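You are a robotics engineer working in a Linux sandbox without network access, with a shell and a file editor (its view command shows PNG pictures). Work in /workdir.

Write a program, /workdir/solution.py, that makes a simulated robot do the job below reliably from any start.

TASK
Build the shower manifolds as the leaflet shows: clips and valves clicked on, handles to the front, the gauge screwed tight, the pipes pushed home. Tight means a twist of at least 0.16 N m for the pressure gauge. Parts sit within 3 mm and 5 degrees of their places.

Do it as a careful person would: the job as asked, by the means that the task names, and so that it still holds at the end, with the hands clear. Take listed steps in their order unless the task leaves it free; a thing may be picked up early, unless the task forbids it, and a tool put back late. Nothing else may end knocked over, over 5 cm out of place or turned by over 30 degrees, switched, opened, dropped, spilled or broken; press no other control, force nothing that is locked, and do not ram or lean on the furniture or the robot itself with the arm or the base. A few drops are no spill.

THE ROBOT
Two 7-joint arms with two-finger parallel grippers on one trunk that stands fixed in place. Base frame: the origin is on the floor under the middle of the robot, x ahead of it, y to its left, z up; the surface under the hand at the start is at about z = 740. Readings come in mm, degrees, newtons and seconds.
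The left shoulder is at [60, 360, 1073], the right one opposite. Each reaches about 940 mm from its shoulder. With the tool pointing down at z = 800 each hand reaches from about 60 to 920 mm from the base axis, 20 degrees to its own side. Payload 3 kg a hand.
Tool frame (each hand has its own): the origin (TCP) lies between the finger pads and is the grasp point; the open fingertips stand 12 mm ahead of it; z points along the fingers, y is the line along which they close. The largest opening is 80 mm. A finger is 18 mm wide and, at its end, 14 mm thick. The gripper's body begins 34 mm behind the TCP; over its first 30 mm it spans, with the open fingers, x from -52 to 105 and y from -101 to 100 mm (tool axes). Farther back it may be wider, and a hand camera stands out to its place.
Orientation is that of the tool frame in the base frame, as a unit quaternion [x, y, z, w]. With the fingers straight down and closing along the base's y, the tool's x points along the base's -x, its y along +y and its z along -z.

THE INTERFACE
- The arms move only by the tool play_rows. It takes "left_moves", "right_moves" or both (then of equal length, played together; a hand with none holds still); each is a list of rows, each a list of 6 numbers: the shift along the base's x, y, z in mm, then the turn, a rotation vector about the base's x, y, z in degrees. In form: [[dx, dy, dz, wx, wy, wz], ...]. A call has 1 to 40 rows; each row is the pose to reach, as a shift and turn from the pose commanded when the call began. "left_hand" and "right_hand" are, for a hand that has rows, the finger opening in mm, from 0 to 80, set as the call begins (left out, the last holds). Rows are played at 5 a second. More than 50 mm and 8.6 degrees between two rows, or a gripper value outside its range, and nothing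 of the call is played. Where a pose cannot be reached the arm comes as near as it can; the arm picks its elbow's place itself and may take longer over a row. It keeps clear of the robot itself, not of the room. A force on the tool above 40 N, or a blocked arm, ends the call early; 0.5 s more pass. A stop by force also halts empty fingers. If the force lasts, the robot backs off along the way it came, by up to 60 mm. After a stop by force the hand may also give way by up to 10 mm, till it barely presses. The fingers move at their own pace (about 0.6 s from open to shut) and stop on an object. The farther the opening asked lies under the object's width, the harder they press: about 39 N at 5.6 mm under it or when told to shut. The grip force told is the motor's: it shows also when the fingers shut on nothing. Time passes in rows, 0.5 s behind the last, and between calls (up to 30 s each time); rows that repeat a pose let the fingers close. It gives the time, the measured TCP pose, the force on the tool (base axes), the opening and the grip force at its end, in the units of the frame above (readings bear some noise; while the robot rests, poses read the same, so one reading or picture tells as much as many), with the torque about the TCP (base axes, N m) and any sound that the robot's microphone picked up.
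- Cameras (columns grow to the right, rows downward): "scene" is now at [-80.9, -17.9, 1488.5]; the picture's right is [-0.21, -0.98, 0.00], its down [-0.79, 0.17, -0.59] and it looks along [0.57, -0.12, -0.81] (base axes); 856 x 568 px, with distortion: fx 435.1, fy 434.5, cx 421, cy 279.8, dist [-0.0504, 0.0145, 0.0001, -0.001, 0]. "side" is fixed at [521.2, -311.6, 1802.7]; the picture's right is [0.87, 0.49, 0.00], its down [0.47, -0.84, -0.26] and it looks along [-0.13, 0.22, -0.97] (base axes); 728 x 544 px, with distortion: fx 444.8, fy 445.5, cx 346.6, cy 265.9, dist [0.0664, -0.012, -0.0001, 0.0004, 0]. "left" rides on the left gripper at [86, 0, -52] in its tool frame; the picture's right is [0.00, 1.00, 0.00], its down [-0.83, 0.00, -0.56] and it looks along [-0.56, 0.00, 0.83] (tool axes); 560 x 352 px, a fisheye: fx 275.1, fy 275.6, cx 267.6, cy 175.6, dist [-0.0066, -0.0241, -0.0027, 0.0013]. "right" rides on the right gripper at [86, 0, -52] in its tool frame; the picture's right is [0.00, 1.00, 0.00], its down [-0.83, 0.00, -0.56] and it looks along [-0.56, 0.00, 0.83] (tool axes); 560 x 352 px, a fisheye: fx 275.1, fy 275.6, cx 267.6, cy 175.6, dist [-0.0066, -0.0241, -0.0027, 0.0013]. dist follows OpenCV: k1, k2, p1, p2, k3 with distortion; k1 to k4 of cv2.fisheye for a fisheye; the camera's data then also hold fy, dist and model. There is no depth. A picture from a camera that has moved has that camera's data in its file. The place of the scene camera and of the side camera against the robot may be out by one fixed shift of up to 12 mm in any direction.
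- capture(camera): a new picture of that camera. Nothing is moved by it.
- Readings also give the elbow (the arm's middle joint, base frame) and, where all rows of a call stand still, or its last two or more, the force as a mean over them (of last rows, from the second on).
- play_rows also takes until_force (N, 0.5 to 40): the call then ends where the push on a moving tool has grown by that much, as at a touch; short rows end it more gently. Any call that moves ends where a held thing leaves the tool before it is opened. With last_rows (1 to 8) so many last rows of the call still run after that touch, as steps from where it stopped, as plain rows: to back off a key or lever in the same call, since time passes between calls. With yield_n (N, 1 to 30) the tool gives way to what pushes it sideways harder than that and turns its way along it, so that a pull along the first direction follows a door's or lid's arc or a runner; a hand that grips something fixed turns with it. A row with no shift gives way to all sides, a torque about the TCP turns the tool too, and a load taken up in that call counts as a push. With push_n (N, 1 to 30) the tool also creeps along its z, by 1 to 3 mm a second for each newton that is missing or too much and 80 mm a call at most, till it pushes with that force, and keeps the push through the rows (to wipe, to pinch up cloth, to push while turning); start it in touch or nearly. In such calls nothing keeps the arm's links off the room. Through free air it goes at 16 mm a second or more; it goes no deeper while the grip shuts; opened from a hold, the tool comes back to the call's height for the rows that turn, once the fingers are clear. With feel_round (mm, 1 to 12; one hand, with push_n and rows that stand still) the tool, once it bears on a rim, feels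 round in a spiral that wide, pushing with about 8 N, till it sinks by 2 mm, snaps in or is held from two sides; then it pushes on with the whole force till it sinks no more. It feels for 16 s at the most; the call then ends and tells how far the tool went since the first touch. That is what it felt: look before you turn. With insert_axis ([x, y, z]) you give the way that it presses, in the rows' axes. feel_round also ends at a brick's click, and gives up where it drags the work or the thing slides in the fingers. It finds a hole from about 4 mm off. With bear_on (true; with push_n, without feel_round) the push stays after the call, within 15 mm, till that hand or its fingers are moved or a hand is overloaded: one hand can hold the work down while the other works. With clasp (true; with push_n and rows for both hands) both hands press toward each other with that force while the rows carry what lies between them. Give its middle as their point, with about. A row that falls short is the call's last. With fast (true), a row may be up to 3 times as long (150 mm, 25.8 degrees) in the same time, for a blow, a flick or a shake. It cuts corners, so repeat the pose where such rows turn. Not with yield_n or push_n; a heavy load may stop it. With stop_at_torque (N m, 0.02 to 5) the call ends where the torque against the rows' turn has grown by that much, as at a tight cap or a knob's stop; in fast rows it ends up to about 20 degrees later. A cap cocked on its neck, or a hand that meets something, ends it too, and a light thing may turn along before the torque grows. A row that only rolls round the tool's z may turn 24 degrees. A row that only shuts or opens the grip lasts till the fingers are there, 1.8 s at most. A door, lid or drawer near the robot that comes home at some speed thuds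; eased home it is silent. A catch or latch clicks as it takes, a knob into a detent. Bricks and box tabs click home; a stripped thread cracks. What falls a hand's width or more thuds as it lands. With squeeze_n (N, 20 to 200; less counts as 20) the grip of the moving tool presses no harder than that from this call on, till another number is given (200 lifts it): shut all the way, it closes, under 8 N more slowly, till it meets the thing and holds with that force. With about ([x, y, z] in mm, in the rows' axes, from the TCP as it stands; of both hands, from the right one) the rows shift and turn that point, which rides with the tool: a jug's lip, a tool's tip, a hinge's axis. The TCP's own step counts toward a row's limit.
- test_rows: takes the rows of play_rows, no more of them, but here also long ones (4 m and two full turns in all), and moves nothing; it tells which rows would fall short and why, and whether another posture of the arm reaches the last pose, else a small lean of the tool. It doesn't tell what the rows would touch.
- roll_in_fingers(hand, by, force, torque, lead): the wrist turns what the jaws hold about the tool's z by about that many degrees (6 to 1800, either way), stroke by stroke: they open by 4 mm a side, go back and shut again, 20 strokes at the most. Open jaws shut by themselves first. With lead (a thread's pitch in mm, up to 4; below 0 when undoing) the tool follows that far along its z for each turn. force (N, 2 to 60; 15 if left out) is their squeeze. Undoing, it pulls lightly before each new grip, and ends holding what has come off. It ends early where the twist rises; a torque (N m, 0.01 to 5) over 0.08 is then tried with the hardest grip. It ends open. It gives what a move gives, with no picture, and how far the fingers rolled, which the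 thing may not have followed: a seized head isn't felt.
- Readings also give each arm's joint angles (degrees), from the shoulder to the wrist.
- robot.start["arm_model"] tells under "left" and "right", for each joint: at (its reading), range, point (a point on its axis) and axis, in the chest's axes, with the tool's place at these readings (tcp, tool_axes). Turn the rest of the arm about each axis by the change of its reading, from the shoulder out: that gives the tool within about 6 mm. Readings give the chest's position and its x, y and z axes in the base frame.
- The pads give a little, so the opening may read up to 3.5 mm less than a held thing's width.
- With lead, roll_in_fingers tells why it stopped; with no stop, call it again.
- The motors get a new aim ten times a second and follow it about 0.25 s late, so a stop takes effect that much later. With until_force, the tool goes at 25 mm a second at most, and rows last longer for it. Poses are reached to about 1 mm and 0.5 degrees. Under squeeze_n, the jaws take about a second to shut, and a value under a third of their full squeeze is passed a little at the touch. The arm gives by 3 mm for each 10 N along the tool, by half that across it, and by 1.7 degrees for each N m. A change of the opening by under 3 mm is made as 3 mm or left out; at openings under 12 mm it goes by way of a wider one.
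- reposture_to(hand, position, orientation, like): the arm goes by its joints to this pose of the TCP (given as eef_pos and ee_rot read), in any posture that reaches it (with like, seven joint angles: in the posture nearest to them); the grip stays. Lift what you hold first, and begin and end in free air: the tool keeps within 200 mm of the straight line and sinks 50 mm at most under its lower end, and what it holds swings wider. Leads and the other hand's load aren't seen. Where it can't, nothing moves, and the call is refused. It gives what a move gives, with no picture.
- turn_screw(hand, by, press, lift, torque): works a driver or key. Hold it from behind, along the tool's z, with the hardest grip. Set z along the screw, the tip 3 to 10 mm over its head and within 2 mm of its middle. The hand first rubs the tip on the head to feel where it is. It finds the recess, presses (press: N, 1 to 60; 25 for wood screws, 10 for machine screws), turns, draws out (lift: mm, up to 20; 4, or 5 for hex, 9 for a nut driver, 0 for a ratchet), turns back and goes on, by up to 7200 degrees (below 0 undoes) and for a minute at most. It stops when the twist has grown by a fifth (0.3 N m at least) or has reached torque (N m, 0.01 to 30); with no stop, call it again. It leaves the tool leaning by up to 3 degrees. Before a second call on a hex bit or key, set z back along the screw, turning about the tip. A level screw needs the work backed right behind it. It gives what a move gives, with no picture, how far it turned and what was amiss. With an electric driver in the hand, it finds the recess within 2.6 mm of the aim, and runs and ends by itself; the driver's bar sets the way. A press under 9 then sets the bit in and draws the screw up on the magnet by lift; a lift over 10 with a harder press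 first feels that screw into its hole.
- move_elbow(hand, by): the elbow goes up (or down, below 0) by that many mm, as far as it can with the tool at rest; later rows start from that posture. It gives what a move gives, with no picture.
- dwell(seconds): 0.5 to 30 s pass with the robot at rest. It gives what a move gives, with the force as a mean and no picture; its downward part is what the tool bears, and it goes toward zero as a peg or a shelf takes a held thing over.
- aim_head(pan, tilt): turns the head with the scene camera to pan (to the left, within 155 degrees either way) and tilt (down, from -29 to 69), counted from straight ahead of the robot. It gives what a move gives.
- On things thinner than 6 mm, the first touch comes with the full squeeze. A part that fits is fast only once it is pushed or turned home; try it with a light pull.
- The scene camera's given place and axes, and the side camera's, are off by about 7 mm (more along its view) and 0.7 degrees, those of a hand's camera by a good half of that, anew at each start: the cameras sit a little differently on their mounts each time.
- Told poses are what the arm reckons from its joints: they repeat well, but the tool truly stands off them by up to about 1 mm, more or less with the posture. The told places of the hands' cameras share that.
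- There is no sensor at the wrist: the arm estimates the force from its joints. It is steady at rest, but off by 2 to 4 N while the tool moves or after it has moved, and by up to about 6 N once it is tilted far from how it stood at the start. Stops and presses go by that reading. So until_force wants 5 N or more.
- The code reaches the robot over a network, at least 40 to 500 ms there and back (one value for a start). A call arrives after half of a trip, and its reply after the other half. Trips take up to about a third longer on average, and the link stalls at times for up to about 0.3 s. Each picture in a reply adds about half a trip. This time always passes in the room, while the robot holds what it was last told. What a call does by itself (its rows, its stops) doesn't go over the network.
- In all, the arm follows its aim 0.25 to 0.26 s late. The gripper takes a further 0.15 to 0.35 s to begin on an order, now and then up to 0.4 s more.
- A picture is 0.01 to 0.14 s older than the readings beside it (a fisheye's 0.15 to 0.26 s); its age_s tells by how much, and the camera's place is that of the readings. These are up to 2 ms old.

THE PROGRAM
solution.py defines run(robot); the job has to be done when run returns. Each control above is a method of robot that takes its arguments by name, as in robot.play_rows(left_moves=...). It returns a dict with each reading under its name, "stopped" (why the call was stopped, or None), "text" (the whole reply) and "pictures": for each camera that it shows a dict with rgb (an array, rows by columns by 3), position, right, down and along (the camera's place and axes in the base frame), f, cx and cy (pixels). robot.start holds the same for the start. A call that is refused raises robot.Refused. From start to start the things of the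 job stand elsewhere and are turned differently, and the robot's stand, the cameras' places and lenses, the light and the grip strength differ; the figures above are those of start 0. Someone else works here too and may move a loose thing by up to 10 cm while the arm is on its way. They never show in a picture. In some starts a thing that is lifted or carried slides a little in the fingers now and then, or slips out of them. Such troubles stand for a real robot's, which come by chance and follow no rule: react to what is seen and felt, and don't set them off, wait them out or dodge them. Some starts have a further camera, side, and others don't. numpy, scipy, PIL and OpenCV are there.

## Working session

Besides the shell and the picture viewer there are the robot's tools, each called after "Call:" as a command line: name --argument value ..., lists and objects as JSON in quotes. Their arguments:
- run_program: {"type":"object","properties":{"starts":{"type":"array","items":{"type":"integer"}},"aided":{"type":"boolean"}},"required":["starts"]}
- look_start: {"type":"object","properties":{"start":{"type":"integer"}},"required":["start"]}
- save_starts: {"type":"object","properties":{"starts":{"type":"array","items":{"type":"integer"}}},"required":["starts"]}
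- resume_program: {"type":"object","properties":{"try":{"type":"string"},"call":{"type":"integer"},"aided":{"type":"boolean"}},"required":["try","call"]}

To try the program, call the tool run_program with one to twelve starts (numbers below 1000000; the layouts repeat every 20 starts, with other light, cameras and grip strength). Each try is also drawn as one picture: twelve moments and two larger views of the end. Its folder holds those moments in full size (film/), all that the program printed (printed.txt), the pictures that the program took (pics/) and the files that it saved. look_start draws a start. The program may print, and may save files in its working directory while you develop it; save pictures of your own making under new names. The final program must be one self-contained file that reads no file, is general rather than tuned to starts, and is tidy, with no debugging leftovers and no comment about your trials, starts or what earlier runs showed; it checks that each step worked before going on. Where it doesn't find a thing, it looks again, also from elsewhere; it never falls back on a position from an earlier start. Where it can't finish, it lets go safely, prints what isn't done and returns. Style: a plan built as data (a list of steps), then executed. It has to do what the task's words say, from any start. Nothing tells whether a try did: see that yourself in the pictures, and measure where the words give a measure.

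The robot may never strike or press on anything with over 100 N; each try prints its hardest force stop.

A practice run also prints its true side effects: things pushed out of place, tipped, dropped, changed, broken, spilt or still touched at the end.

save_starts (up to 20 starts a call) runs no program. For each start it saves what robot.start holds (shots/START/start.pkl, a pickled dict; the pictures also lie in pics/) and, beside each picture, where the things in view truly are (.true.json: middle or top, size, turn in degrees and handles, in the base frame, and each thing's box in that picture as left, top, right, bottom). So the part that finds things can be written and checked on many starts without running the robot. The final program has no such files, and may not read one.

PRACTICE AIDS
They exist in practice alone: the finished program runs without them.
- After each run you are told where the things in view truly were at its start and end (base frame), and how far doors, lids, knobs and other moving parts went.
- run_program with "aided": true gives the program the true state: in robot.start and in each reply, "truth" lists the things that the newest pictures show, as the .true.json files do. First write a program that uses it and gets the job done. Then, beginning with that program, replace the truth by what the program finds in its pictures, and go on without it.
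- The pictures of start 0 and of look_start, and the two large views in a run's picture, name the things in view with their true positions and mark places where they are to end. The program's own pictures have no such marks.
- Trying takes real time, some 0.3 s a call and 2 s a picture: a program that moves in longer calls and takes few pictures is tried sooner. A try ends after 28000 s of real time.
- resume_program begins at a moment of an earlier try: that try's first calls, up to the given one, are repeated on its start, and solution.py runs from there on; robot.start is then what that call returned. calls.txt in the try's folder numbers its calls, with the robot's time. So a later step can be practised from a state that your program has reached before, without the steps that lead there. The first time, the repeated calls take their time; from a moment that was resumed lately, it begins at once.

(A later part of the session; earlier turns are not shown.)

```bash
cd /workdir; ls; wc -l src/* dev/*; cat dev/mk.sh; cat dev/hooks.py; ls runs
```

```text
__pycache__
dev
pics
runs
shots
solution.py
src
start0
v
  199 src/a_geom.py
  105 src/b_models.py
  165 src/c_vision.py
  164 src/d_arm.py
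  228 src/e_find.py
   98 src/f_bench.py
   90 src/g_move.py
   82 src/h_survey.py
   68 src/i_hold.py
   50 src/j_handle.py
   43 dev/base.py
    3 dev/cal_004_start15_r.pkl
    2 dev/cal_004_start7_l.pkl
    0 dev/cal_004_start7_r.pkl
   47 dev/cam.py
   37 dev/dv.py
   24 dev/e1.py
   12 dev/e2.py
   17 dev/e3.py
   22 dev/e4.py
    5 dev/e5.py
   32 dev/e6.py
   46 dev/e7.py
   66 dev/e8.py
   22 dev/fitfing.py
   54 dev/fitparts.py
   43 dev/fitplate.py
   61 dev/hooks.py
    2 dev/lg.sh
    6 dev/mk.sh
   22 dev/sheet.py
   26 dev/t1.py
   11 dev/t2.py
   16 dev/tdet.py
 1868 total
#!/bin/bash
# mk.sh [experiment|-] [run checkpoint]: dev build
cd /workdir
{ cat src/[a-y]_*.py; cat dev/hooks.py; if [ -n "$1" ] && [ "$1" != "-" ]; then cat dev/$1.py; else cat src/z_*.py; fi
if [ -n "$2" ]; then echo "_RESUME='$(base64 -w0 runs/$2/ck_$3.bin)'"; grep "checkpoint $3 " runs/$2/log.txt >&2; fi; } > solution.py
python3 -m py_compile solution.py && wc -l solution.py
import pickle as _pk, time as _tm
np.set_printoptions(precision=1,suppress=True,linewidth=200)
_LOG=open('log.txt','w'); _N=[0]
def log(*a): print(*a,file=_LOG,flush=True)
def note_move(a,opt):
    r=a.reply
    extra=[l for l in r['text'].split('\n') if l and not l.startswith(('left_','right_','clock','chest','head','left joints','right joints','stopped in'))]
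    log(f"  [{r['clock']:.1f}] {a.side[0].upper()} at {a.pose.t} ypr {rotvec(a.pose.R@DOWN.T)} err {a.reading.t-a.aim.t} F {a.force} T {[round(float(t),2) for t in a.torque]} op {a.opening} g {r[a.side+'_gripper_force']} q {a.joints.round().astype(int)} {opt or ''} {(r['stopped'] or '').replace('; the commanded pose now lies on the row','#').split('#')[0].replace('the force on the tool changed by as much as was asked','FORCE')} {extra or ''}")
def note_view(a,v):
    _N[0]+=1; v.name=f'p{_N[0]:03d}'
    p=dict(v.picture); p['tcp']=a.reading.t; p['R']=a.reading.R; p['open']=a.opening; p['truth']=a.truth; p['mount']=(a.mount.t,a.mount.R); p['side']=a.side
    p['rgb']=None; p['png']=cv2.imencode('.png',v.picture['rgb'])[1]
    _pk.dump(p,open(v.name+'.pkl','wb')); log(f"  [{a.reply['clock']:.1f}] {a.side[0].upper()} picture {v.name} off {v.tool.t-a.goal.t} bias {a.bias}")
class _Count:
    def __init__(s,r,n=0): s.r=r; s.n=n; s.start=r.start; s.Refused=r.Refused
    def __getattr__(s,k):
        f=getattr(s.r,k)
        def g(*a,**kw):
            s.n+=1; return f(*a,**kw)
        return g
def _freeze(o,memo):
    if isinstance(o,_Count): return ('R',)
    if type(o).__name__ in globals() and hasattr(o,'__dict__') and globals()[type(o).__name__] is type(o):
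        if id(o) in memo: return ('M',id(o))
        memo[id(o)]=o
        return ('O',id(o),type(o).__name__,{k:_freeze(v,memo) for k,v in o.__dict__.items() if k not in('reply','views','truth')})
    if isinstance(o,list): return ('L',[_freeze(v,memo) for v in o])
    if isinstance(o,tuple): return ('T',[_freeze(v,memo) for v in o])
    if isinstance(o,dict): return ('D',[(_freeze(k,memo),_freeze(v,memo)) for k,v in o.items()])
    return ('V',o)
def _thaw(f,memo,robot):
    t=f[0]
    if t=='R': return robot
    if t=='M': return memo[f[1]]
    if t=='O':
        o=memo[f[1]]=object.__new__(globals()[f[2]])
        for k,v in f[3].items(): o.__dict__[k]=_thaw(v,memo,robot)
        return o
    if t=='L': return [_thaw(v,memo,robot) for v in f[1]]
    if t=='T': return tuple(_thaw(v,memo,robot) for v in f[1])
    if t=='D': return {_thaw(k,memo,robot):_thaw(v,memo,robot) for k,v in f[1]}
    return f[1]
def checkpoint(crew,name):
    import zlib
    n=crew.robot.n; log(f'== checkpoint {name} call {n} picture {_N[0]}')
    open(f'ck_{name}.bin','wb').write(zlib.compress(_pk.dumps((n,_N[0],_freeze(crew,{})))))
_RESUME=None
def resumed(robot):
    if not _RESUME: return None
    import zlib,base64
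    n,_N[0],f=_pk.loads(zlib.decompress(base64.b64decode(_RESUME))); robot.n=n
    crew=_thaw(f,{},robot)
    for a in crew.arms.values():
        a.reply={'clock':0}
        if f'{a.side}_eef_pos' in robot.start: a.read(robot.start)
    return crew
def truth_near(arm,p):
    T=[t for t in (arm.truth or []) if p.kind[:4] in t['name']]
    loc=POINTS[p.kind]; c=p.pose((loc.min(0)+loc.max(0))/2)
    if T:
        t=min(T,key=lambda t:np.linalg.norm(c-t['centre'])); log('  truth',t['name'],t['centre'],t['yaw'],t['tilt'],'mine-truth',c-t['centre'],{k:v for k,v in t.items() if k not in('name','centre','yaw','tilt','size','foot_top_z','box')} or '')
002_start0
003_start0
004_start15
004_start7
005_start0
006_start0
007_start10
007_start3
008_start10
008_start3
009_start10
010_start10
011_start10
012_start10
```

```bash
cd /workdir; cat src/a_geom.py src/b_models.py
```

```text
import cv2
import numpy as np
from scipy import ndimage
from scipy.spatial.transform import Rotation

# ---------------------------------------------------------------- poses

EX, EY, EZ = np.eye(3)
DOWN = np.diag([-1.0, 1.0, -1.0])


def vec(*values):
    return np.array(values, float)


def unit(v):
    return v / (np.linalg.norm(v, axis=-1, keepdims=True) + 1e-12)


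def turn(rotvec):
    """Rotation matrix of a rotation vector in degrees."""
    return cv2.Rodrigues(np.radians(np.asarray(rotvec, float)))[0]


def rotvec(R):
    return Rotation.from_matrix(R).as_rotvec(degrees=True)


def angle(u, v):
    return float(np.degrees(np.arccos(np.clip(unit(u) @ unit(v), -1, 1))))


def heading(v):
    return float(np.degrees(np.arctan2(v[1], v[0])))


def wrap(a, period=360.0):
    return (a + period / 2) % period - period / 2


class Pose:
    """A rigid placement: a local point p lies at R p + t."""

    def __init__(self, t=(0, 0, 0), R=None):
        self.t = np.array(t, float)
        self.R = np.eye(3) if R is None else np.array(R, float)

    def __matmul__(self, other):
        return Pose(self(other.t), self.R @ other.R)

    def __call__(self, points):
        return np.asarray(points, float) @ self.R.T + self.t

    def inv(self):
        return Pose(-self.t @ self.R, self.R.T)

    def shifted(self, d):
        return Pose(self.t + d, self.R)

    def nudged(self, x):
        """Shifted by x[:3] and turned by x[3:6] about its own origin, in the outer axes."""
        return Pose(self.t + x[:3], turn(x[3:6]) @ self.R)

    def gap(self, other):
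        """Distance in mm and angle in degrees to another pose."""
        return float(np.linalg.norm(self.t - other.t)), float(np.linalg.norm(rotvec(self.R @ other.R.T)))


def level(t, yaw):
    return Pose(t, turn(yaw * EZ))


# ---------------------------------------------------------------- shapes

CORNERS = vec(*[(x, y, z) for x in (-1, 1) for y in (-1, 1) for z in (-1, 1)])
RIMS = vec(*[(np.cos(a), np.sin(a), z) for a in np.radians(range(0, 360, 30)) for z in (-1, 1)])


class Solid:
    """A box, or a cylinder along its own z, with half sizes and a colour."""

    def __init__(self, is_round, colour, pose, half):
        self.round, self.colour, self.pose, self.half = is_round, colour, pose, np.array(half, float)

    def at(self, pose):
        return Solid(self.round, self.colour, pose @ self.pose, self.half)

    def corners(self):
        return self.pose((RIMS if self.round else CORNERS) * self.half)

    def hit(self, origin, rays):
        """Distance along each ray to the solid, inf where it misses."""
        o = (origin - self.pose.t) @ self.pose.R / self.half
        d = rays @ self.pose.R / self.half
        d = np.where(np.abs(d) < 1e-9, 1e-9, d)
        a, b = (-1 - o) / d, (1 - o) / d
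        near, far = np.minimum(a, b), np.maximum(a, b)
        if self.round:
            qa = d[:, 0] ** 2 + d[:, 1] ** 2
            qb = d[:, :2] @ o[:2]
            disc = qb * qb - qa * (o[:2] @ o[:2] - 1)
            root = np.sqrt(np.maximum(disc, 0))
            near = np.where(disc > 0, np.maximum((-qb - root) / qa, near[:, 2]), np.inf)
            far = np.minimum((-qb + root) / qa, far[:, 2])
        else:
            near, far = near.max(1), far.min(1)
        return np.where((near <= far) & (near > 0), near, np.inf)

    def distance(self, points):
        """Signed distance of points from the surface."""
        q = np.abs((points - self.pose.t) @ self.pose.R)
        if self.round:
            q = np.stack([np.hypot(q[..., 0], q[..., 1]), q[..., 2]], -1) - self.half[1:]
        else:
            q = q - self.half
        return np.linalg.norm(np.maximum(q, 0), axis=-1) + np.minimum(q.max(-1), 0)

    def edges(self, eye, step):
        """Points (in units of the half sizes) and tangents of the lines that may show from eye."""
        def spread(half):
            n = int(np.clip(round(2 * half / step), 1, 40))
            return (np.arange(n) + 0.5) * 2 / n - 1

        points, tangents = [], []
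        if self.round:
            a = np.pi * spread(np.pi * self.half[0])
            for z in (-1, 1):
                points.append(np.stack([np.cos(a), np.sin(a), 0 * a + z], 1))
                tangents.append(np.stack([-np.sin(a), np.cos(a), 0 * a], 1))
            e = (eye - self.pose.t) @ self.pose.R
            ratio = self.half[0] / (np.hypot(e[0], e[1]) + 1e-9)
            z = spread(self.half[2])
            for side in (-1, 1) if ratio < 0.9 else ():
                b = np.arctan2(e[1], e[0]) + side * np.arccos(ratio)
                points.append(np.stack([0 * z + np.cos(b), 0 * z + np.sin(b), z], 1))
                tangents.append(np.tile(EZ, (len(z), 1)))
        else:
            for k in range(3):
                s = spread(self.half[k])
                for u, v in ((-1, -1), (-1, 1), (1, -1), (1, 1)):
                    points.append(np.roll(np.stack([s, 0 * s + u, 0 * s + v], 1), k, 1))
                    tangents.append(np.tile(np.eye(3)[k], (len(s), 1)))
        return np.vstack(points), np.vstack(tangents) @ self.pose.R.T


def box(colour, xs, ys, zs):
    lo, hi = np.sort([xs, ys, zs], 1).T
    return Solid(False, colour, Pose((lo + hi) / 2), (hi - lo) / 2)


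def rod(colour, radius, span, axis=2, at=(0, 0, 0)):
    direction = np.eye(3)[axis]
    pose = Pose(vec(*at) + direction * np.mean(span), np.roll(np.eye(3), 2 - axis, 1))
    return Solid(True, colour, pose, (radius, radius, abs(span[1] - span[0]) / 2))


def placed(solids, pose):
    return [s.at(pose) for s in solids]


def cast(solids, origin, rays):
    """For each ray the distance to the nearest solid and its index (-1: none)."""
    depth, index = np.full(len(rays), np.inf), np.full(len(rays), -1)
    for i, s in enumerate(solids):
        to = s.pose.t - origin
        reach = to @ to - s.half @ s.half
        pick = np.flatnonzero(rays @ to > np.sqrt(reach)) if reach > 0 else np.arange(len(rays))
        if len(pick):
            d = s.hit(origin, rays[pick])
            nearer = d < depth[pick]
            depth[pick[nearer]], index[pick[nearer]] = d[nearer], i
    return depth, index


def surface_points(solids, step=5.0):
    """Points spread over the edges and faces of the solids."""
    points = []
    for s in solids:
        axes = [np.linspace(-1, 1, int(2 * h / step) + 2) for h in s.half]
        u = np.stack(np.meshgrid(*axes, indexing="ij"), -1).reshape(-1, 3)
        u = u[np.abs(u).max(1) == 1]
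        if s.round:
            u[:, :2] *= (np.abs(u[:, :2]).max(1) / (np.linalg.norm(u[:, :2], axis=1) + 1e-9))[:, None]
        points.append(s.pose(u * s.half))
    return np.vstack(points)


def clearance(points, solids, far=60.0):
    """The least distance from the points to the solids, or far if it is more."""
    lo, hi = points.min(0), points.max(0)
    for s in solids:
        extent = np.abs(s.pose.R) @ s.half
        if (np.maximum(lo - s.pose.t, s.pose.t - hi) - extent).max() < far:
            near = points[(np.abs(points - s.pose.t) < extent + max(far, 0)).all(1)]
            if len(near):
                far = min(far, float(s.distance(near).min()))
    return far


# ---------------------------------------------------------------- the things

ROW_X = {"red": 55.0, "blue": -55.0}
CRADLE_Y = (92.0, -92.0)
SEAT_Z = 14.0
BAR = 24.0
PITCH = 55.0
PORT_Z = 28.0
STUB_TOP = 48.0
BOARD = 6.0
TRAY = vec(165, 115)
TRAY_HEIGHT = 12.0
RAIL = 8.0


def plate_solids():
    """Origin in the middle of the top face, x from the cold row to the hot row."""
    cradle = [box("black", (-12.65, 12.65), (-8.05, 8.05), (0, 13.75))]
    for a in (-1, 1):
        cradle.append(box("black", (a * 12.65, a * 20.4), (-8.05, 8.05), (0, 37)))
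        cradle += [box("black", (a * 20.4, a * 26), (b * 8.6, b * 12.4), (0, 28.5)) for b in (-1, 1)]
    solids = [box("grey", (-109.7, 109.7), (-169.8, 169.8), (-0.5, 0)),
              box("unseen", (-109.6, 109.6), (-169.7, 169.7), (-BOARD, -0.5))]
    for colour, x in ROW_X.items():
        solids.append(box(colour, (x - 30.1, x + 30.1), (124.9, 165.4), (0, 0.05)))
        for y in CRADLE_Y:
            solids += placed(cradle, Pose((x, y, 0)))
    return solids


def manifold_solids(colour):
    """Origin under the middle port, x from the coloured inlet to the closed end."""
    axis = (0, 0, BAR / 2)
    solids = [box("brass", (-104.5, 104.5), (-11.7, 11.7), (0.3, BAR - 0.3)), rod(colour, 10.9, (-157.7, -118), 0, axis),
              rod("unseen", 14.6, (-118, -104.5), 0, axis), rod("unseen", 14.6, (104.5, 117), 0, axis)]
    for x in (-PITCH / 2, PITCH / 2):
        solids.append(box(colour, (x - 9.2, x + 9.2), (-12, 12), (0, BAR)))
    for x in (-PITCH, 0, PITCH):
        solids.append(rod("brass", 11, (BAR - 0.3, PORT_Z), 2, (x, 0, 0)))
        stud = colour == "red" and x > 0
        solids.append(rod("brass", 5, (PORT_Z, 40), 2, (x, 0, 0)) if stud
                      else rod("copper", 7.3, (PORT_Z, STUB_TOP - 0.4), 2, (x, 0, 0)))
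    return solids


def clip_solids(colour):
    """Origin between the feet, x along the bridge."""
    legs = [box(colour, (s * 21.5, s * 25.35), (-7.7, 7.7), (0.2, 25)) for s in (-1, 1)]
    return legs + [box(colour, (-25.35, 25.35), (-7.7, 7.7), (25, 29.8))]


def gauge_solids(colour):
    """Origin under the nut."""
    return [rod(colour, 24.8, (26, 45.8)), rod("white", 22.1, (45, 45.85)), rod("brass", 10.5, (0, 26))]


def valve_solids(colour):
    """Origin in the lower mouth, the handle toward -x; both ends are alike."""
    return [rod(colour, 12.7, (0.2, 21.3)), rod(colour, 12.7, (42.7, 63.8)), rod("brass", 11.4, (21.3, 42.7)),
            rod("hole", 8.1, (0.15, 1)), rod("hole", 8.1, (63, 63.85)), rod("brass", 3, (-18, -10), 0, (0, 0, 32)),
            box(colour, (-27.2, -17.3), (-4.2, 4.2), (16.1, 47.9))]


def pipe_solids(colour):
    """Origin in the lower mouth."""
    return [rod(colour, 7.75, (0, 90)), rod("hole", 5.3, (-0.05, 1)), rod("hole", 5.3, (89, 90.05))]


SOLIDS = {"manifold": manifold_solids, "clip": clip_solids, "gauge": gauge_solids,
          "valve": valve_solids, "pipe": pipe_solids}
POINTS = {kind: surface_points(solids("red"), 3.5) for kind, solids in SOLIDS.items()}
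PLATE = plate_solids()
PLATE_POINTS = surface_points([s for s in PLATE if s.colour == "black"], 3.0)

# ---------------------------------------------------------------- the hand

CAMERA = Pose((86, 0, -52), Rotation.from_matrix([[0, -0.8268, -0.5625], [1, 0, 0], [0, -0.5625, 0.8268]]).as_matrix())


def pad_solids(opening):
    """The finger ends as the hand's camera sees them."""
    solids = []
    for s in (-1, 1):
        def across(a, b):
            return s * (opening / 2 + a), s * (opening / 2 + b)

        solids += [box("black", (-10.1, 9), across(0.6, 8.9), (-5.6, 8.6)),
                   box("white", (-10.1, 9), across(8.9, 13.8), (-5.6, 8.6)),
                   box("unseen", (-10, 8), across(-1, 1.5), (-6, 11)),
                   box("unseen", (-10, 10), across(10.5, 30), (-40, -7))]
    return solids


def hand_solids(opening, pad=0.0):
    """Fingers (the first four), body, camera and wrist, as room that the hand takes up."""
    solids = []
    for s in (-1, 1):
        o = opening / 2
        solids += [box("unseen", (-9.5 - pad, 9.5 + pad), (s * (o - pad), s * (o + 14 + pad)), (-9 - pad, 10 + pad)),
                   box("unseen", (-10.5, 10.5), (s * (o + 6), s * (o + 26)), (-34, -9))]
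    return solids + [box("unseen", (-22, 22), (-101, 101), (-100, -34)), box("unseen", (-53, -22), (-20, 20), (-92, -46)),
                     box("unseen", (68, 106), (-17, 17), (-72, -34)), box("unseen", (22, 75), (-7, 7), (-92, -58)),
                     rod("unseen", 52, (-260, -100))]
```

```bash
cd /workdir; cat src/c_vision.py src/d_arm.py
```

```text
# ---------------------------------------------------------------- pictures

class View:
    """A picture with its camera's pose (x right, y down, z along)."""

    def __init__(self, picture, mount=None):
        self.picture = picture
        self.rgb = np.asarray(picture["rgb"], np.float32)
        self.fisheye = picture.get("model") == "fisheye"
        self.focal = vec(picture["f"], picture.get("fy", picture["f"]))
        self.centre = vec(picture["cx"], picture["cy"])
        self.k = np.concatenate([np.asarray(picture.get("dist", []), float), np.zeros(5)])
        axes = np.array([picture["right"], picture["down"], picture["along"]], float).T
        self.told = Pose(picture["position"], Rotation.from_matrix(axes).as_matrix())
        self.pose = self.told if mount is None else self.told @ mount
        self.tool, self.opening, self.blockers, self.maps = None, None, [], {}

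    def _bend(self, s):
        k = self.k
        if self.fisheye:
            return 1 + s * (k[0] + s * (k[1] + s * (k[2] + s * k[3])))
        return 1 + s * (k[0] + s * (k[1] + s * k[4]))

    def project(self, points, pose=None):
        c = (pose or self.pose).inv()(points)
        r = np.hypot(c[..., 0], c[..., 1]) + 1e-9
        a = np.minimum(np.arctan2(r, c[..., 2]), 1.35 if self.fisheye else 1.0)
        a = a if self.fisheye else np.tan(a)
        return self.centre + self.focal * c[..., :2] * (a * self._bend(a * a) / r)[..., None]

    def rays(self, pixels):
        q = (np.asarray(pixels, float) - self.centre) / self.focal
        r = np.linalg.norm(q, axis=-1) + 1e-9
        a = r
        for _ in range(8):
            a = r / self._bend(np.minimum(a * a, 2.0))
        a = a if self.fisheye else np.arctan(a)
        return np.concatenate([q * (np.sin(a) / r)[..., None], np.cos(a)[..., None]], -1) @ self.pose.R.T

    def inside(self, pixels, margin=4):
        size = vec(self.rgb.shape[1], self.rgb.shape[0])
        ok = ((pixels > margin) & (pixels < size - 1 - margin)).all(-1)
        if self.fisheye:
            ok &= np.linalg.norm((pixels - self.centre) / self.focal, axis=-1) < 0.93
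        return ok

    def sample(self, pixels, image=None):
        image = self.rgb if image is None else image
        flat = np.asarray(pixels, np.float32).reshape(-1, 2)
        grid = np.resize(flat, (len(flat) // 1000 + 1, 1000, 2))
        out = cv2.remap(image, grid, None, cv2.INTER_LINEAR, borderMode=cv2.BORDER_REPLICATE)
        return out.reshape((-1,) + image.shape[2:])[:len(flat)].reshape(pixels.shape[:-1] + image.shape[2:])


def likeness(colour, rgb):
    """Grows by about one from the usual surroundings to a thing of this colour."""
    r, g, b = rgb[..., 0], rgb[..., 1], rgb[..., 2]
    if colour == "red":
        return np.clip(((r - g - np.maximum(g - b, 0)) / (r + g + 12) - 0.12) / 0.2, 0, 1)
    if colour == "blue":
        return np.clip((b - r) / (b + r + 12), -0.05, 0.32) / 0.16
    if colour == "copper":
        return (r - g) / (r + g + 12) / 0.13
    if colour == "brass":
        return (r + g - 2 * b) / (r + g + 2 * b + 24) / 0.25
    if colour in ("white", "pale", "grey"):
        return np.log(b + 10) / 0.4
    return -np.log(r + g + b + 30) / 0.45


RANK = {"hole": 9, "red": 8, "blue": 8, "black": 7, "white": 6, "copper": 5, "grey": 3, "brass": 2}


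def outline(view, solids, others, pose, step=3.5):
    """The visible colour borders of the solids: (solid, point on it, pixel, outward normal, colour inside)."""
    parts = []
    for i, s in enumerate(solids):
        if s.colour in RANK:
            u, tangent = s.edges(pose.t, step * np.linalg.norm(s.pose.t - pose.t) / view.focal[0])
            parts.append((np.full(len(u), i), u, s.pose(u * s.half), tangent))
    index, u, points, tangent = (np.concatenate(column) for column in zip(*parts))
    pixels = view.project(points, pose)
    along = view.project(points + 0.2 * tangent, pose) - pixels
    normal = unit(along)[:, ::-1] * vec(1, -1)
    offsets = vec(-2.2, -0.25, 0.25, 2.2)
    rays = view.rays(pixels[:, None] + offsets[:, None] * normal[:, None]) @ view.pose.R @ pose.R.T
    everything = solids + others
    depth, hit = (a.reshape(-1, 4) for a in cast(everything, pose.t, rays.reshape(-1, 3)))
    colours = np.array([s.colour for s in everything] + [""])[hit]
    rank = np.array([RANK.get(s.colour, 0) for s in everything] + [0])[hit]
    distance = np.linalg.norm(points - pose.t, axis=1)
    keep = view.inside(pixels) & (colours[:, 1] != colours[:, 2])
    keep &= (colours[:, 0] == colours[:, 1]) & (colours[:, 2] == colours[:, 3]) & (colours != "unseen").all(1)
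    keep &= ((hit[:, 1] == index) | (hit[:, 2] == index)) & (depth[:, 1:3].min(1) > distance - 4)
    keep &= ~((hit >= len(solids)) & (depth < distance[:, None] - 4)).any(1)
    flip = rank[:, 2] > rank[:, 1]
    normal[flip] *= -1
    inner = np.where(flip, colours[:, 2], colours[:, 1])
    inner = np.where((inner == "white") & (colours == "grey").any(1), "pale", inner)
    return index[keep], u[keep], pixels[keep], normal[keep], inner[keep]


def find_borders(view, pixels, normal, inner, span):
    """How far along each normal the border truly lies, and how clearly it shows."""
    t = np.arange(-span - 2.5, span + 2.51, 0.5)
    line = pixels[:, None] + t[:, None] * normal[:, None]
    side = normal[:, None, ::-1] * vec(1, -1)
    profile = (view.sample(line - side) + view.sample(line) + view.sample(line + side)) / 3
    like = np.zeros(profile.shape[:2])
    for colour in set(inner):
        like[inner == colour] = likeness(colour, profile[inner == colour])
    step = like[:, 2:-8] - like[:, 8:-2]
    step = np.clip(np.where((inner == "pale")[:, None], 1.5 * np.abs(step), step), 0, 1)
    slope = np.linalg.norm(profile[:, 4:-6] - profile[:, 6:-4], axis=2)
    best = np.argmax(step * np.sqrt(slope) * np.exp(-0.5 * (t[5:-5] / span) ** 2), 1)
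    rows = np.arange(len(pixels))
    window = profile[rows[:, None], best[:, None] + np.arange(11)]
    change = window[:, :3].mean(1) - window[:, -3:].mean(1)
    fall = np.maximum(((window[:, :-1] - window[:, 1:]) * unit(change)[:, None]).sum(2), 0)
    fall = np.maximum(fall - 0.3 * fall.max(1, keepdims=True), 0)
    offset = t[5:-5][best] + fall @ (np.arange(10) * 0.5 - 2.25) / (fall.sum(1) + 1e-6)
    return offset, np.clip(step[rows, best] * 2 - 0.3, 0, 1) * np.clip(np.linalg.norm(change, axis=1) / 25, 0, 1)


def fit(model, sigma, views, others=(), spans=(8, 5, 3, 2, 2), noise=0.6):
    """Fits parameters x (near zero, by sigma) so that the borders of model(x) meet those in the views.

    model(x) gives for each view the camera's pose and the solids. Returns x, the share of the
    borders that were met, their number and the uncertainty of x.
    """
    sigma = np.asarray(sigma, float)
    free = np.flatnonzero(sigma > 0)
    x, share, count, spread = np.zeros(len(sigma)), 0.0, 0, sigma.copy()
    for span in spans:
        marks = []
        for view, (pose, solids) in zip(views, model(x)):
            index, u, pixels, normal, inner = outline(view, solids, list(others) + view.blockers, pose)
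            offset, weight = find_borders(view, pixels, normal, inner, span) if len(u) else (u[:, 0], u[:, 0])
            marks.append((index, u, pixels + offset[:, None] * normal, normal, weight))
        weight = np.concatenate([m[4] for m in marks])
        if len(weight) < 8:
            return x, 0.0, 0, sigma

        def misses(y):
            out = []
            for view, (pose, solids), (index, u, target, normal, _) in zip(views, model(y), marks):
                axes = np.array([s.pose.R * s.half for s in solids])[index]
                points = np.einsum("nij,nj->ni", axes, u) + np.array([s.pose.t for s in solids])[index]
                out.append(((view.project(points, pose) - target) * normal).sum(1))
            return np.concatenate(out)

        first = misses(x)
        J = np.stack([(misses(x + 0.02 * np.eye(len(x))[k]) - first) / 0.02 for k in free], 1)
        dx, r = np.zeros(len(free)), first
        for scale in np.geomspace(span, max(0.6, span / 5), 6):
            w = weight / (1 + (r / scale) ** 2) ** 2 / (3 * noise ** 2)
            H = J.T @ (J * w[:, None]) + np.diag(sigma[free] ** -2)
            dx = -np.linalg.solve(H, J.T @ (w * first) + x[free] / sigma[free] ** 2)
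            r = first + J @ dx
        x[free] += dx
        spread[free] = np.sqrt(np.diag(np.linalg.inv(H)))
        share, count = float(np.mean((np.abs(r) < 1.1) & (weight > 0.25))), len(r)
    return x, share, count, spread


# ---------------------------------------------------------------- the arms

class Trouble(Exception):
    """A step went wrong in a way that another attempt may mend."""


class Kinematics:
    """The arm's joints, to tell which poses it reaches and in what posture."""

    def __init__(self, start, side):
        model = start["arm_model"][side]
        chest = Pose(start["chest position"], np.array(start["chest axes"]).T)
        self.at, self.range = np.array(model["at"]), np.array(model["range"])
        self.range[2] = (-28, 28)
        self.points, self.axes = chest(model["point"]), unit(np.array(model["axis"]) @ chest.R.T)
        self.tool = chest @ Pose(model["tcp"], Rotation.from_matrix(np.array(model["tool_axes"]).T).as_matrix())
        self.shoulder = self.points[0]

    def forward(self, q):
        """The tool's pose, and each joint's point and axis."""
        chain, points, axes = Pose(), [], []
        for point, axis, change in zip(self.points, self.axes, q - self.at):
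            points.append(chain(point))
            axes.append(chain.R @ axis)
            R = turn(axis * change)
            chain = chain @ Pose(point - R @ point, R)
        return chain @ self.tool, np.array(points), np.array(axes)

    def solve(self, pose, margin=4.0):
        """Joint angles with the elbow up and away from all limits, or None."""
        lo, hi = self.range[:, 0] + margin, self.range[:, 1] - margin
        wrist = pose((0, 0, -200)) - self.shoulder
        q = vec(heading(wrist) * self.axes[0][2], 5, 0, 115, 0, 60, 0)
        tool, _, axes = self.forward(q)
        twist = wrap(heading(pose.R[:, 1]) - heading(tool.R[:, 1])) * axes[6][2]
        q[6] = wrap(twist - self.range[6].mean()) + self.range[6].mean()
        for _ in range(40):
            q = np.clip(q, lo, hi)
            tool, points, axes = self.forward(q)
            miss = np.concatenate([pose.t - tool.t, 4 * rotvec(pose.R @ tool.R.T)])
            if np.linalg.norm(miss) < 1:
                return q
            J = np.vstack([np.radians(np.cross(axes, tool.t - points).T), 4 * axes.T])
            freedom = vec(1, 1, 0.15, 1, 1, 1, 1)
            for _ in range(2):
                step = freedom * (J.T @ np.linalg.solve((J * freedom) @ J.T + 0.02 * np.eye(6), miss))
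                freedom[((q <= lo) & (step < 0)) | ((q >= hi) & (step > 0))] = 1e-4
            q = q + step * min(1.0, 20 / np.abs(step).max())
        return None


class Arm:
    """One arm. Poses are those of the tool as its own camera places it among the things."""

    def __init__(self, robot, side):
        self.robot, self.side = robot, side
        self.kin = Kinematics(robot.start, side)
        self.outward = 1.0 if side == "left" else -1.0
        self.mount, self.shift, self.bias = Pose(), np.zeros(3), np.zeros(3)
        self.part, self.grip, self.looks = None, None, 0
        self.read(robot.start)
        self.aim = self.reading

    def read(self, reply):
        def get(name):
            return np.array(reply[f"{self.side}_{name}"], float)

        self.reading = Pose(get("eef_pos"), Rotation.from_quat(get("ee_rot")).as_matrix())
        self.force = get("mean force") if f"{self.side}_mean force" in reply else get("force")
        self.torque, self.joints, self.opening = get("wrist_torque"), get("joint angles"), float(get("opening"))
        self.reply = reply

    @property
    def pose(self):
        return self.reading.shifted(self.bias)

    @property
    def goal(self):
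        return self.aim.shifted(self.bias)

    def rows_to(self, targets, step, swing):
        """Poses of the rows that lead through the targets, in the frame of the readings."""
        poses, last = [], self.aim
        for target in targets:
            target = target.shifted(-self.bias)
            d, w = target.t - last.t, rotvec(target.R @ last.R.T)
            joints = self.kin.solve(target) if np.linalg.norm(w) > 100 else None
            if joints is not None:
                roll = (w @ last.R[:, 2]) * (self.kin.forward(self.joints)[2][6] @ self.reading.R[:, 2])
                if abs(self.joints[6] + roll - joints[6]) > 200:
                    w = w - 360 * unit(w)
            n = int(np.ceil(max(np.linalg.norm(d) / step, np.linalg.norm(w) / swing, 1)))
            poses += [last.nudged(np.concatenate([d, w]) * i / n) for i in range(1, n + 1)]
            last = target
        return poses

    def relative(self, poses):
        """Rows for poses, with the turn carried on smoothly past half a circle."""
        rows, before = [], np.zeros(3)
        for p in poses:
            w = rotvec(p.R @ self.aim.R.T)
            before = min((w, w - 360 * unit(w)), key=lambda c: np.linalg.norm(c - before))
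            rows.append([round(float(c), 3) for c in (*(p.t - self.aim.t), *before)])
        return rows

    def move(self, *targets, step=40.0, swing=8.0, rest=1, opening=None, **options):
        """Goes through the targets in straight lines. Returns why it stopped early, or None."""
        poses = self.rows_to(targets or [self.goal], step, swing)
        poses += poses[-1:] * rest
        if opening is not None:
            options[f"{self.side}_hand"] = float(np.clip(opening, 0, 80))
        while poses:
            batch, poses = poses[:40], poses[40:]
            self.read(self.robot.play_rows(**{f"{self.side}_moves": self.relative(batch)}, **options))
            self.aim = batch[-1]
            note_move(self, options)  #DEV
            off, turned = self.reading.gap(self.aim)
            if self.reply["stopped"] or {"push_n", "yield_n"} & set(options) or off > 3 or turned > 2.5:
                self.aim = self.reading
                return self.reply["stopped"] or (None if {"push_n", "yield_n"} & set(options) else "short")
        return None

    def can_follow(self, *targets):
        rows = self.relative(self.rows_to(targets, 120, 25))
        reply = self.robot.test_rows(**{f"{self.side}_moves": rows})
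        if "short" in reply["text"]: log("  test", self.side, reply["text"][:400])  #DEV
        return "short" not in reply["text"]

    def reposture(self, pose):
        """Goes to the pose by the joints, into the posture with the elbow up."""
        joints = self.kin.solve(pose)
        if joints is None:
            raise Trouble(f"the {self.side} arm does not reach")
        target = pose.shifted(-self.bias)
        try:
            self.read(self.robot.reposture_to(hand=self.side, position=target.t.tolist(), like=joints.tolist(),
                                              orientation=Rotation.from_matrix(target.R).as_quat().tolist()))
        except self.robot.Refused as refusal:
            raise Trouble(f"the {self.side} arm cannot change its posture ({refusal})")
        self.aim = self.reading
        note_move(self, {"reposture": joints.round()})  #DEV

    def look(self, free=True):
        """A picture from this hand's camera; free: nothing pushes the tool from where it was sent."""
        reply = self.robot.capture(camera=self.side)
        self.truth = reply.get("truth")  #DEV
        picture = dict(reply["pictures"][self.side])
        picture["position"] = np.asarray(picture["position"]) + self.shift
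        view = View(picture, self.mount)
        view.tool, view.opening = view.told @ CAMERA.inv(), self.opening
        view.blockers = placed(hand_solids(self.opening, 1.5)[:5], view.tool)
        self.looks += 1
        self.bias += (view.tool.t - self.reading.t - self.bias) / min(self.looks, 8)
        note_view(self, view)  #DEV
        if free:
            self.aim = view.tool.shifted(-self.bias)
        return view

    def viewpoint(self, spot, distance, yaw, tilt):
        """The tool pose at which the camera looks at the spot; tilt 34 looks straight down."""
        R = turn(yaw * EZ) @ turn(tilt * EY) @ DOWN
        return Pose(spot - R @ CAMERA((0, 0, distance)), R)
```

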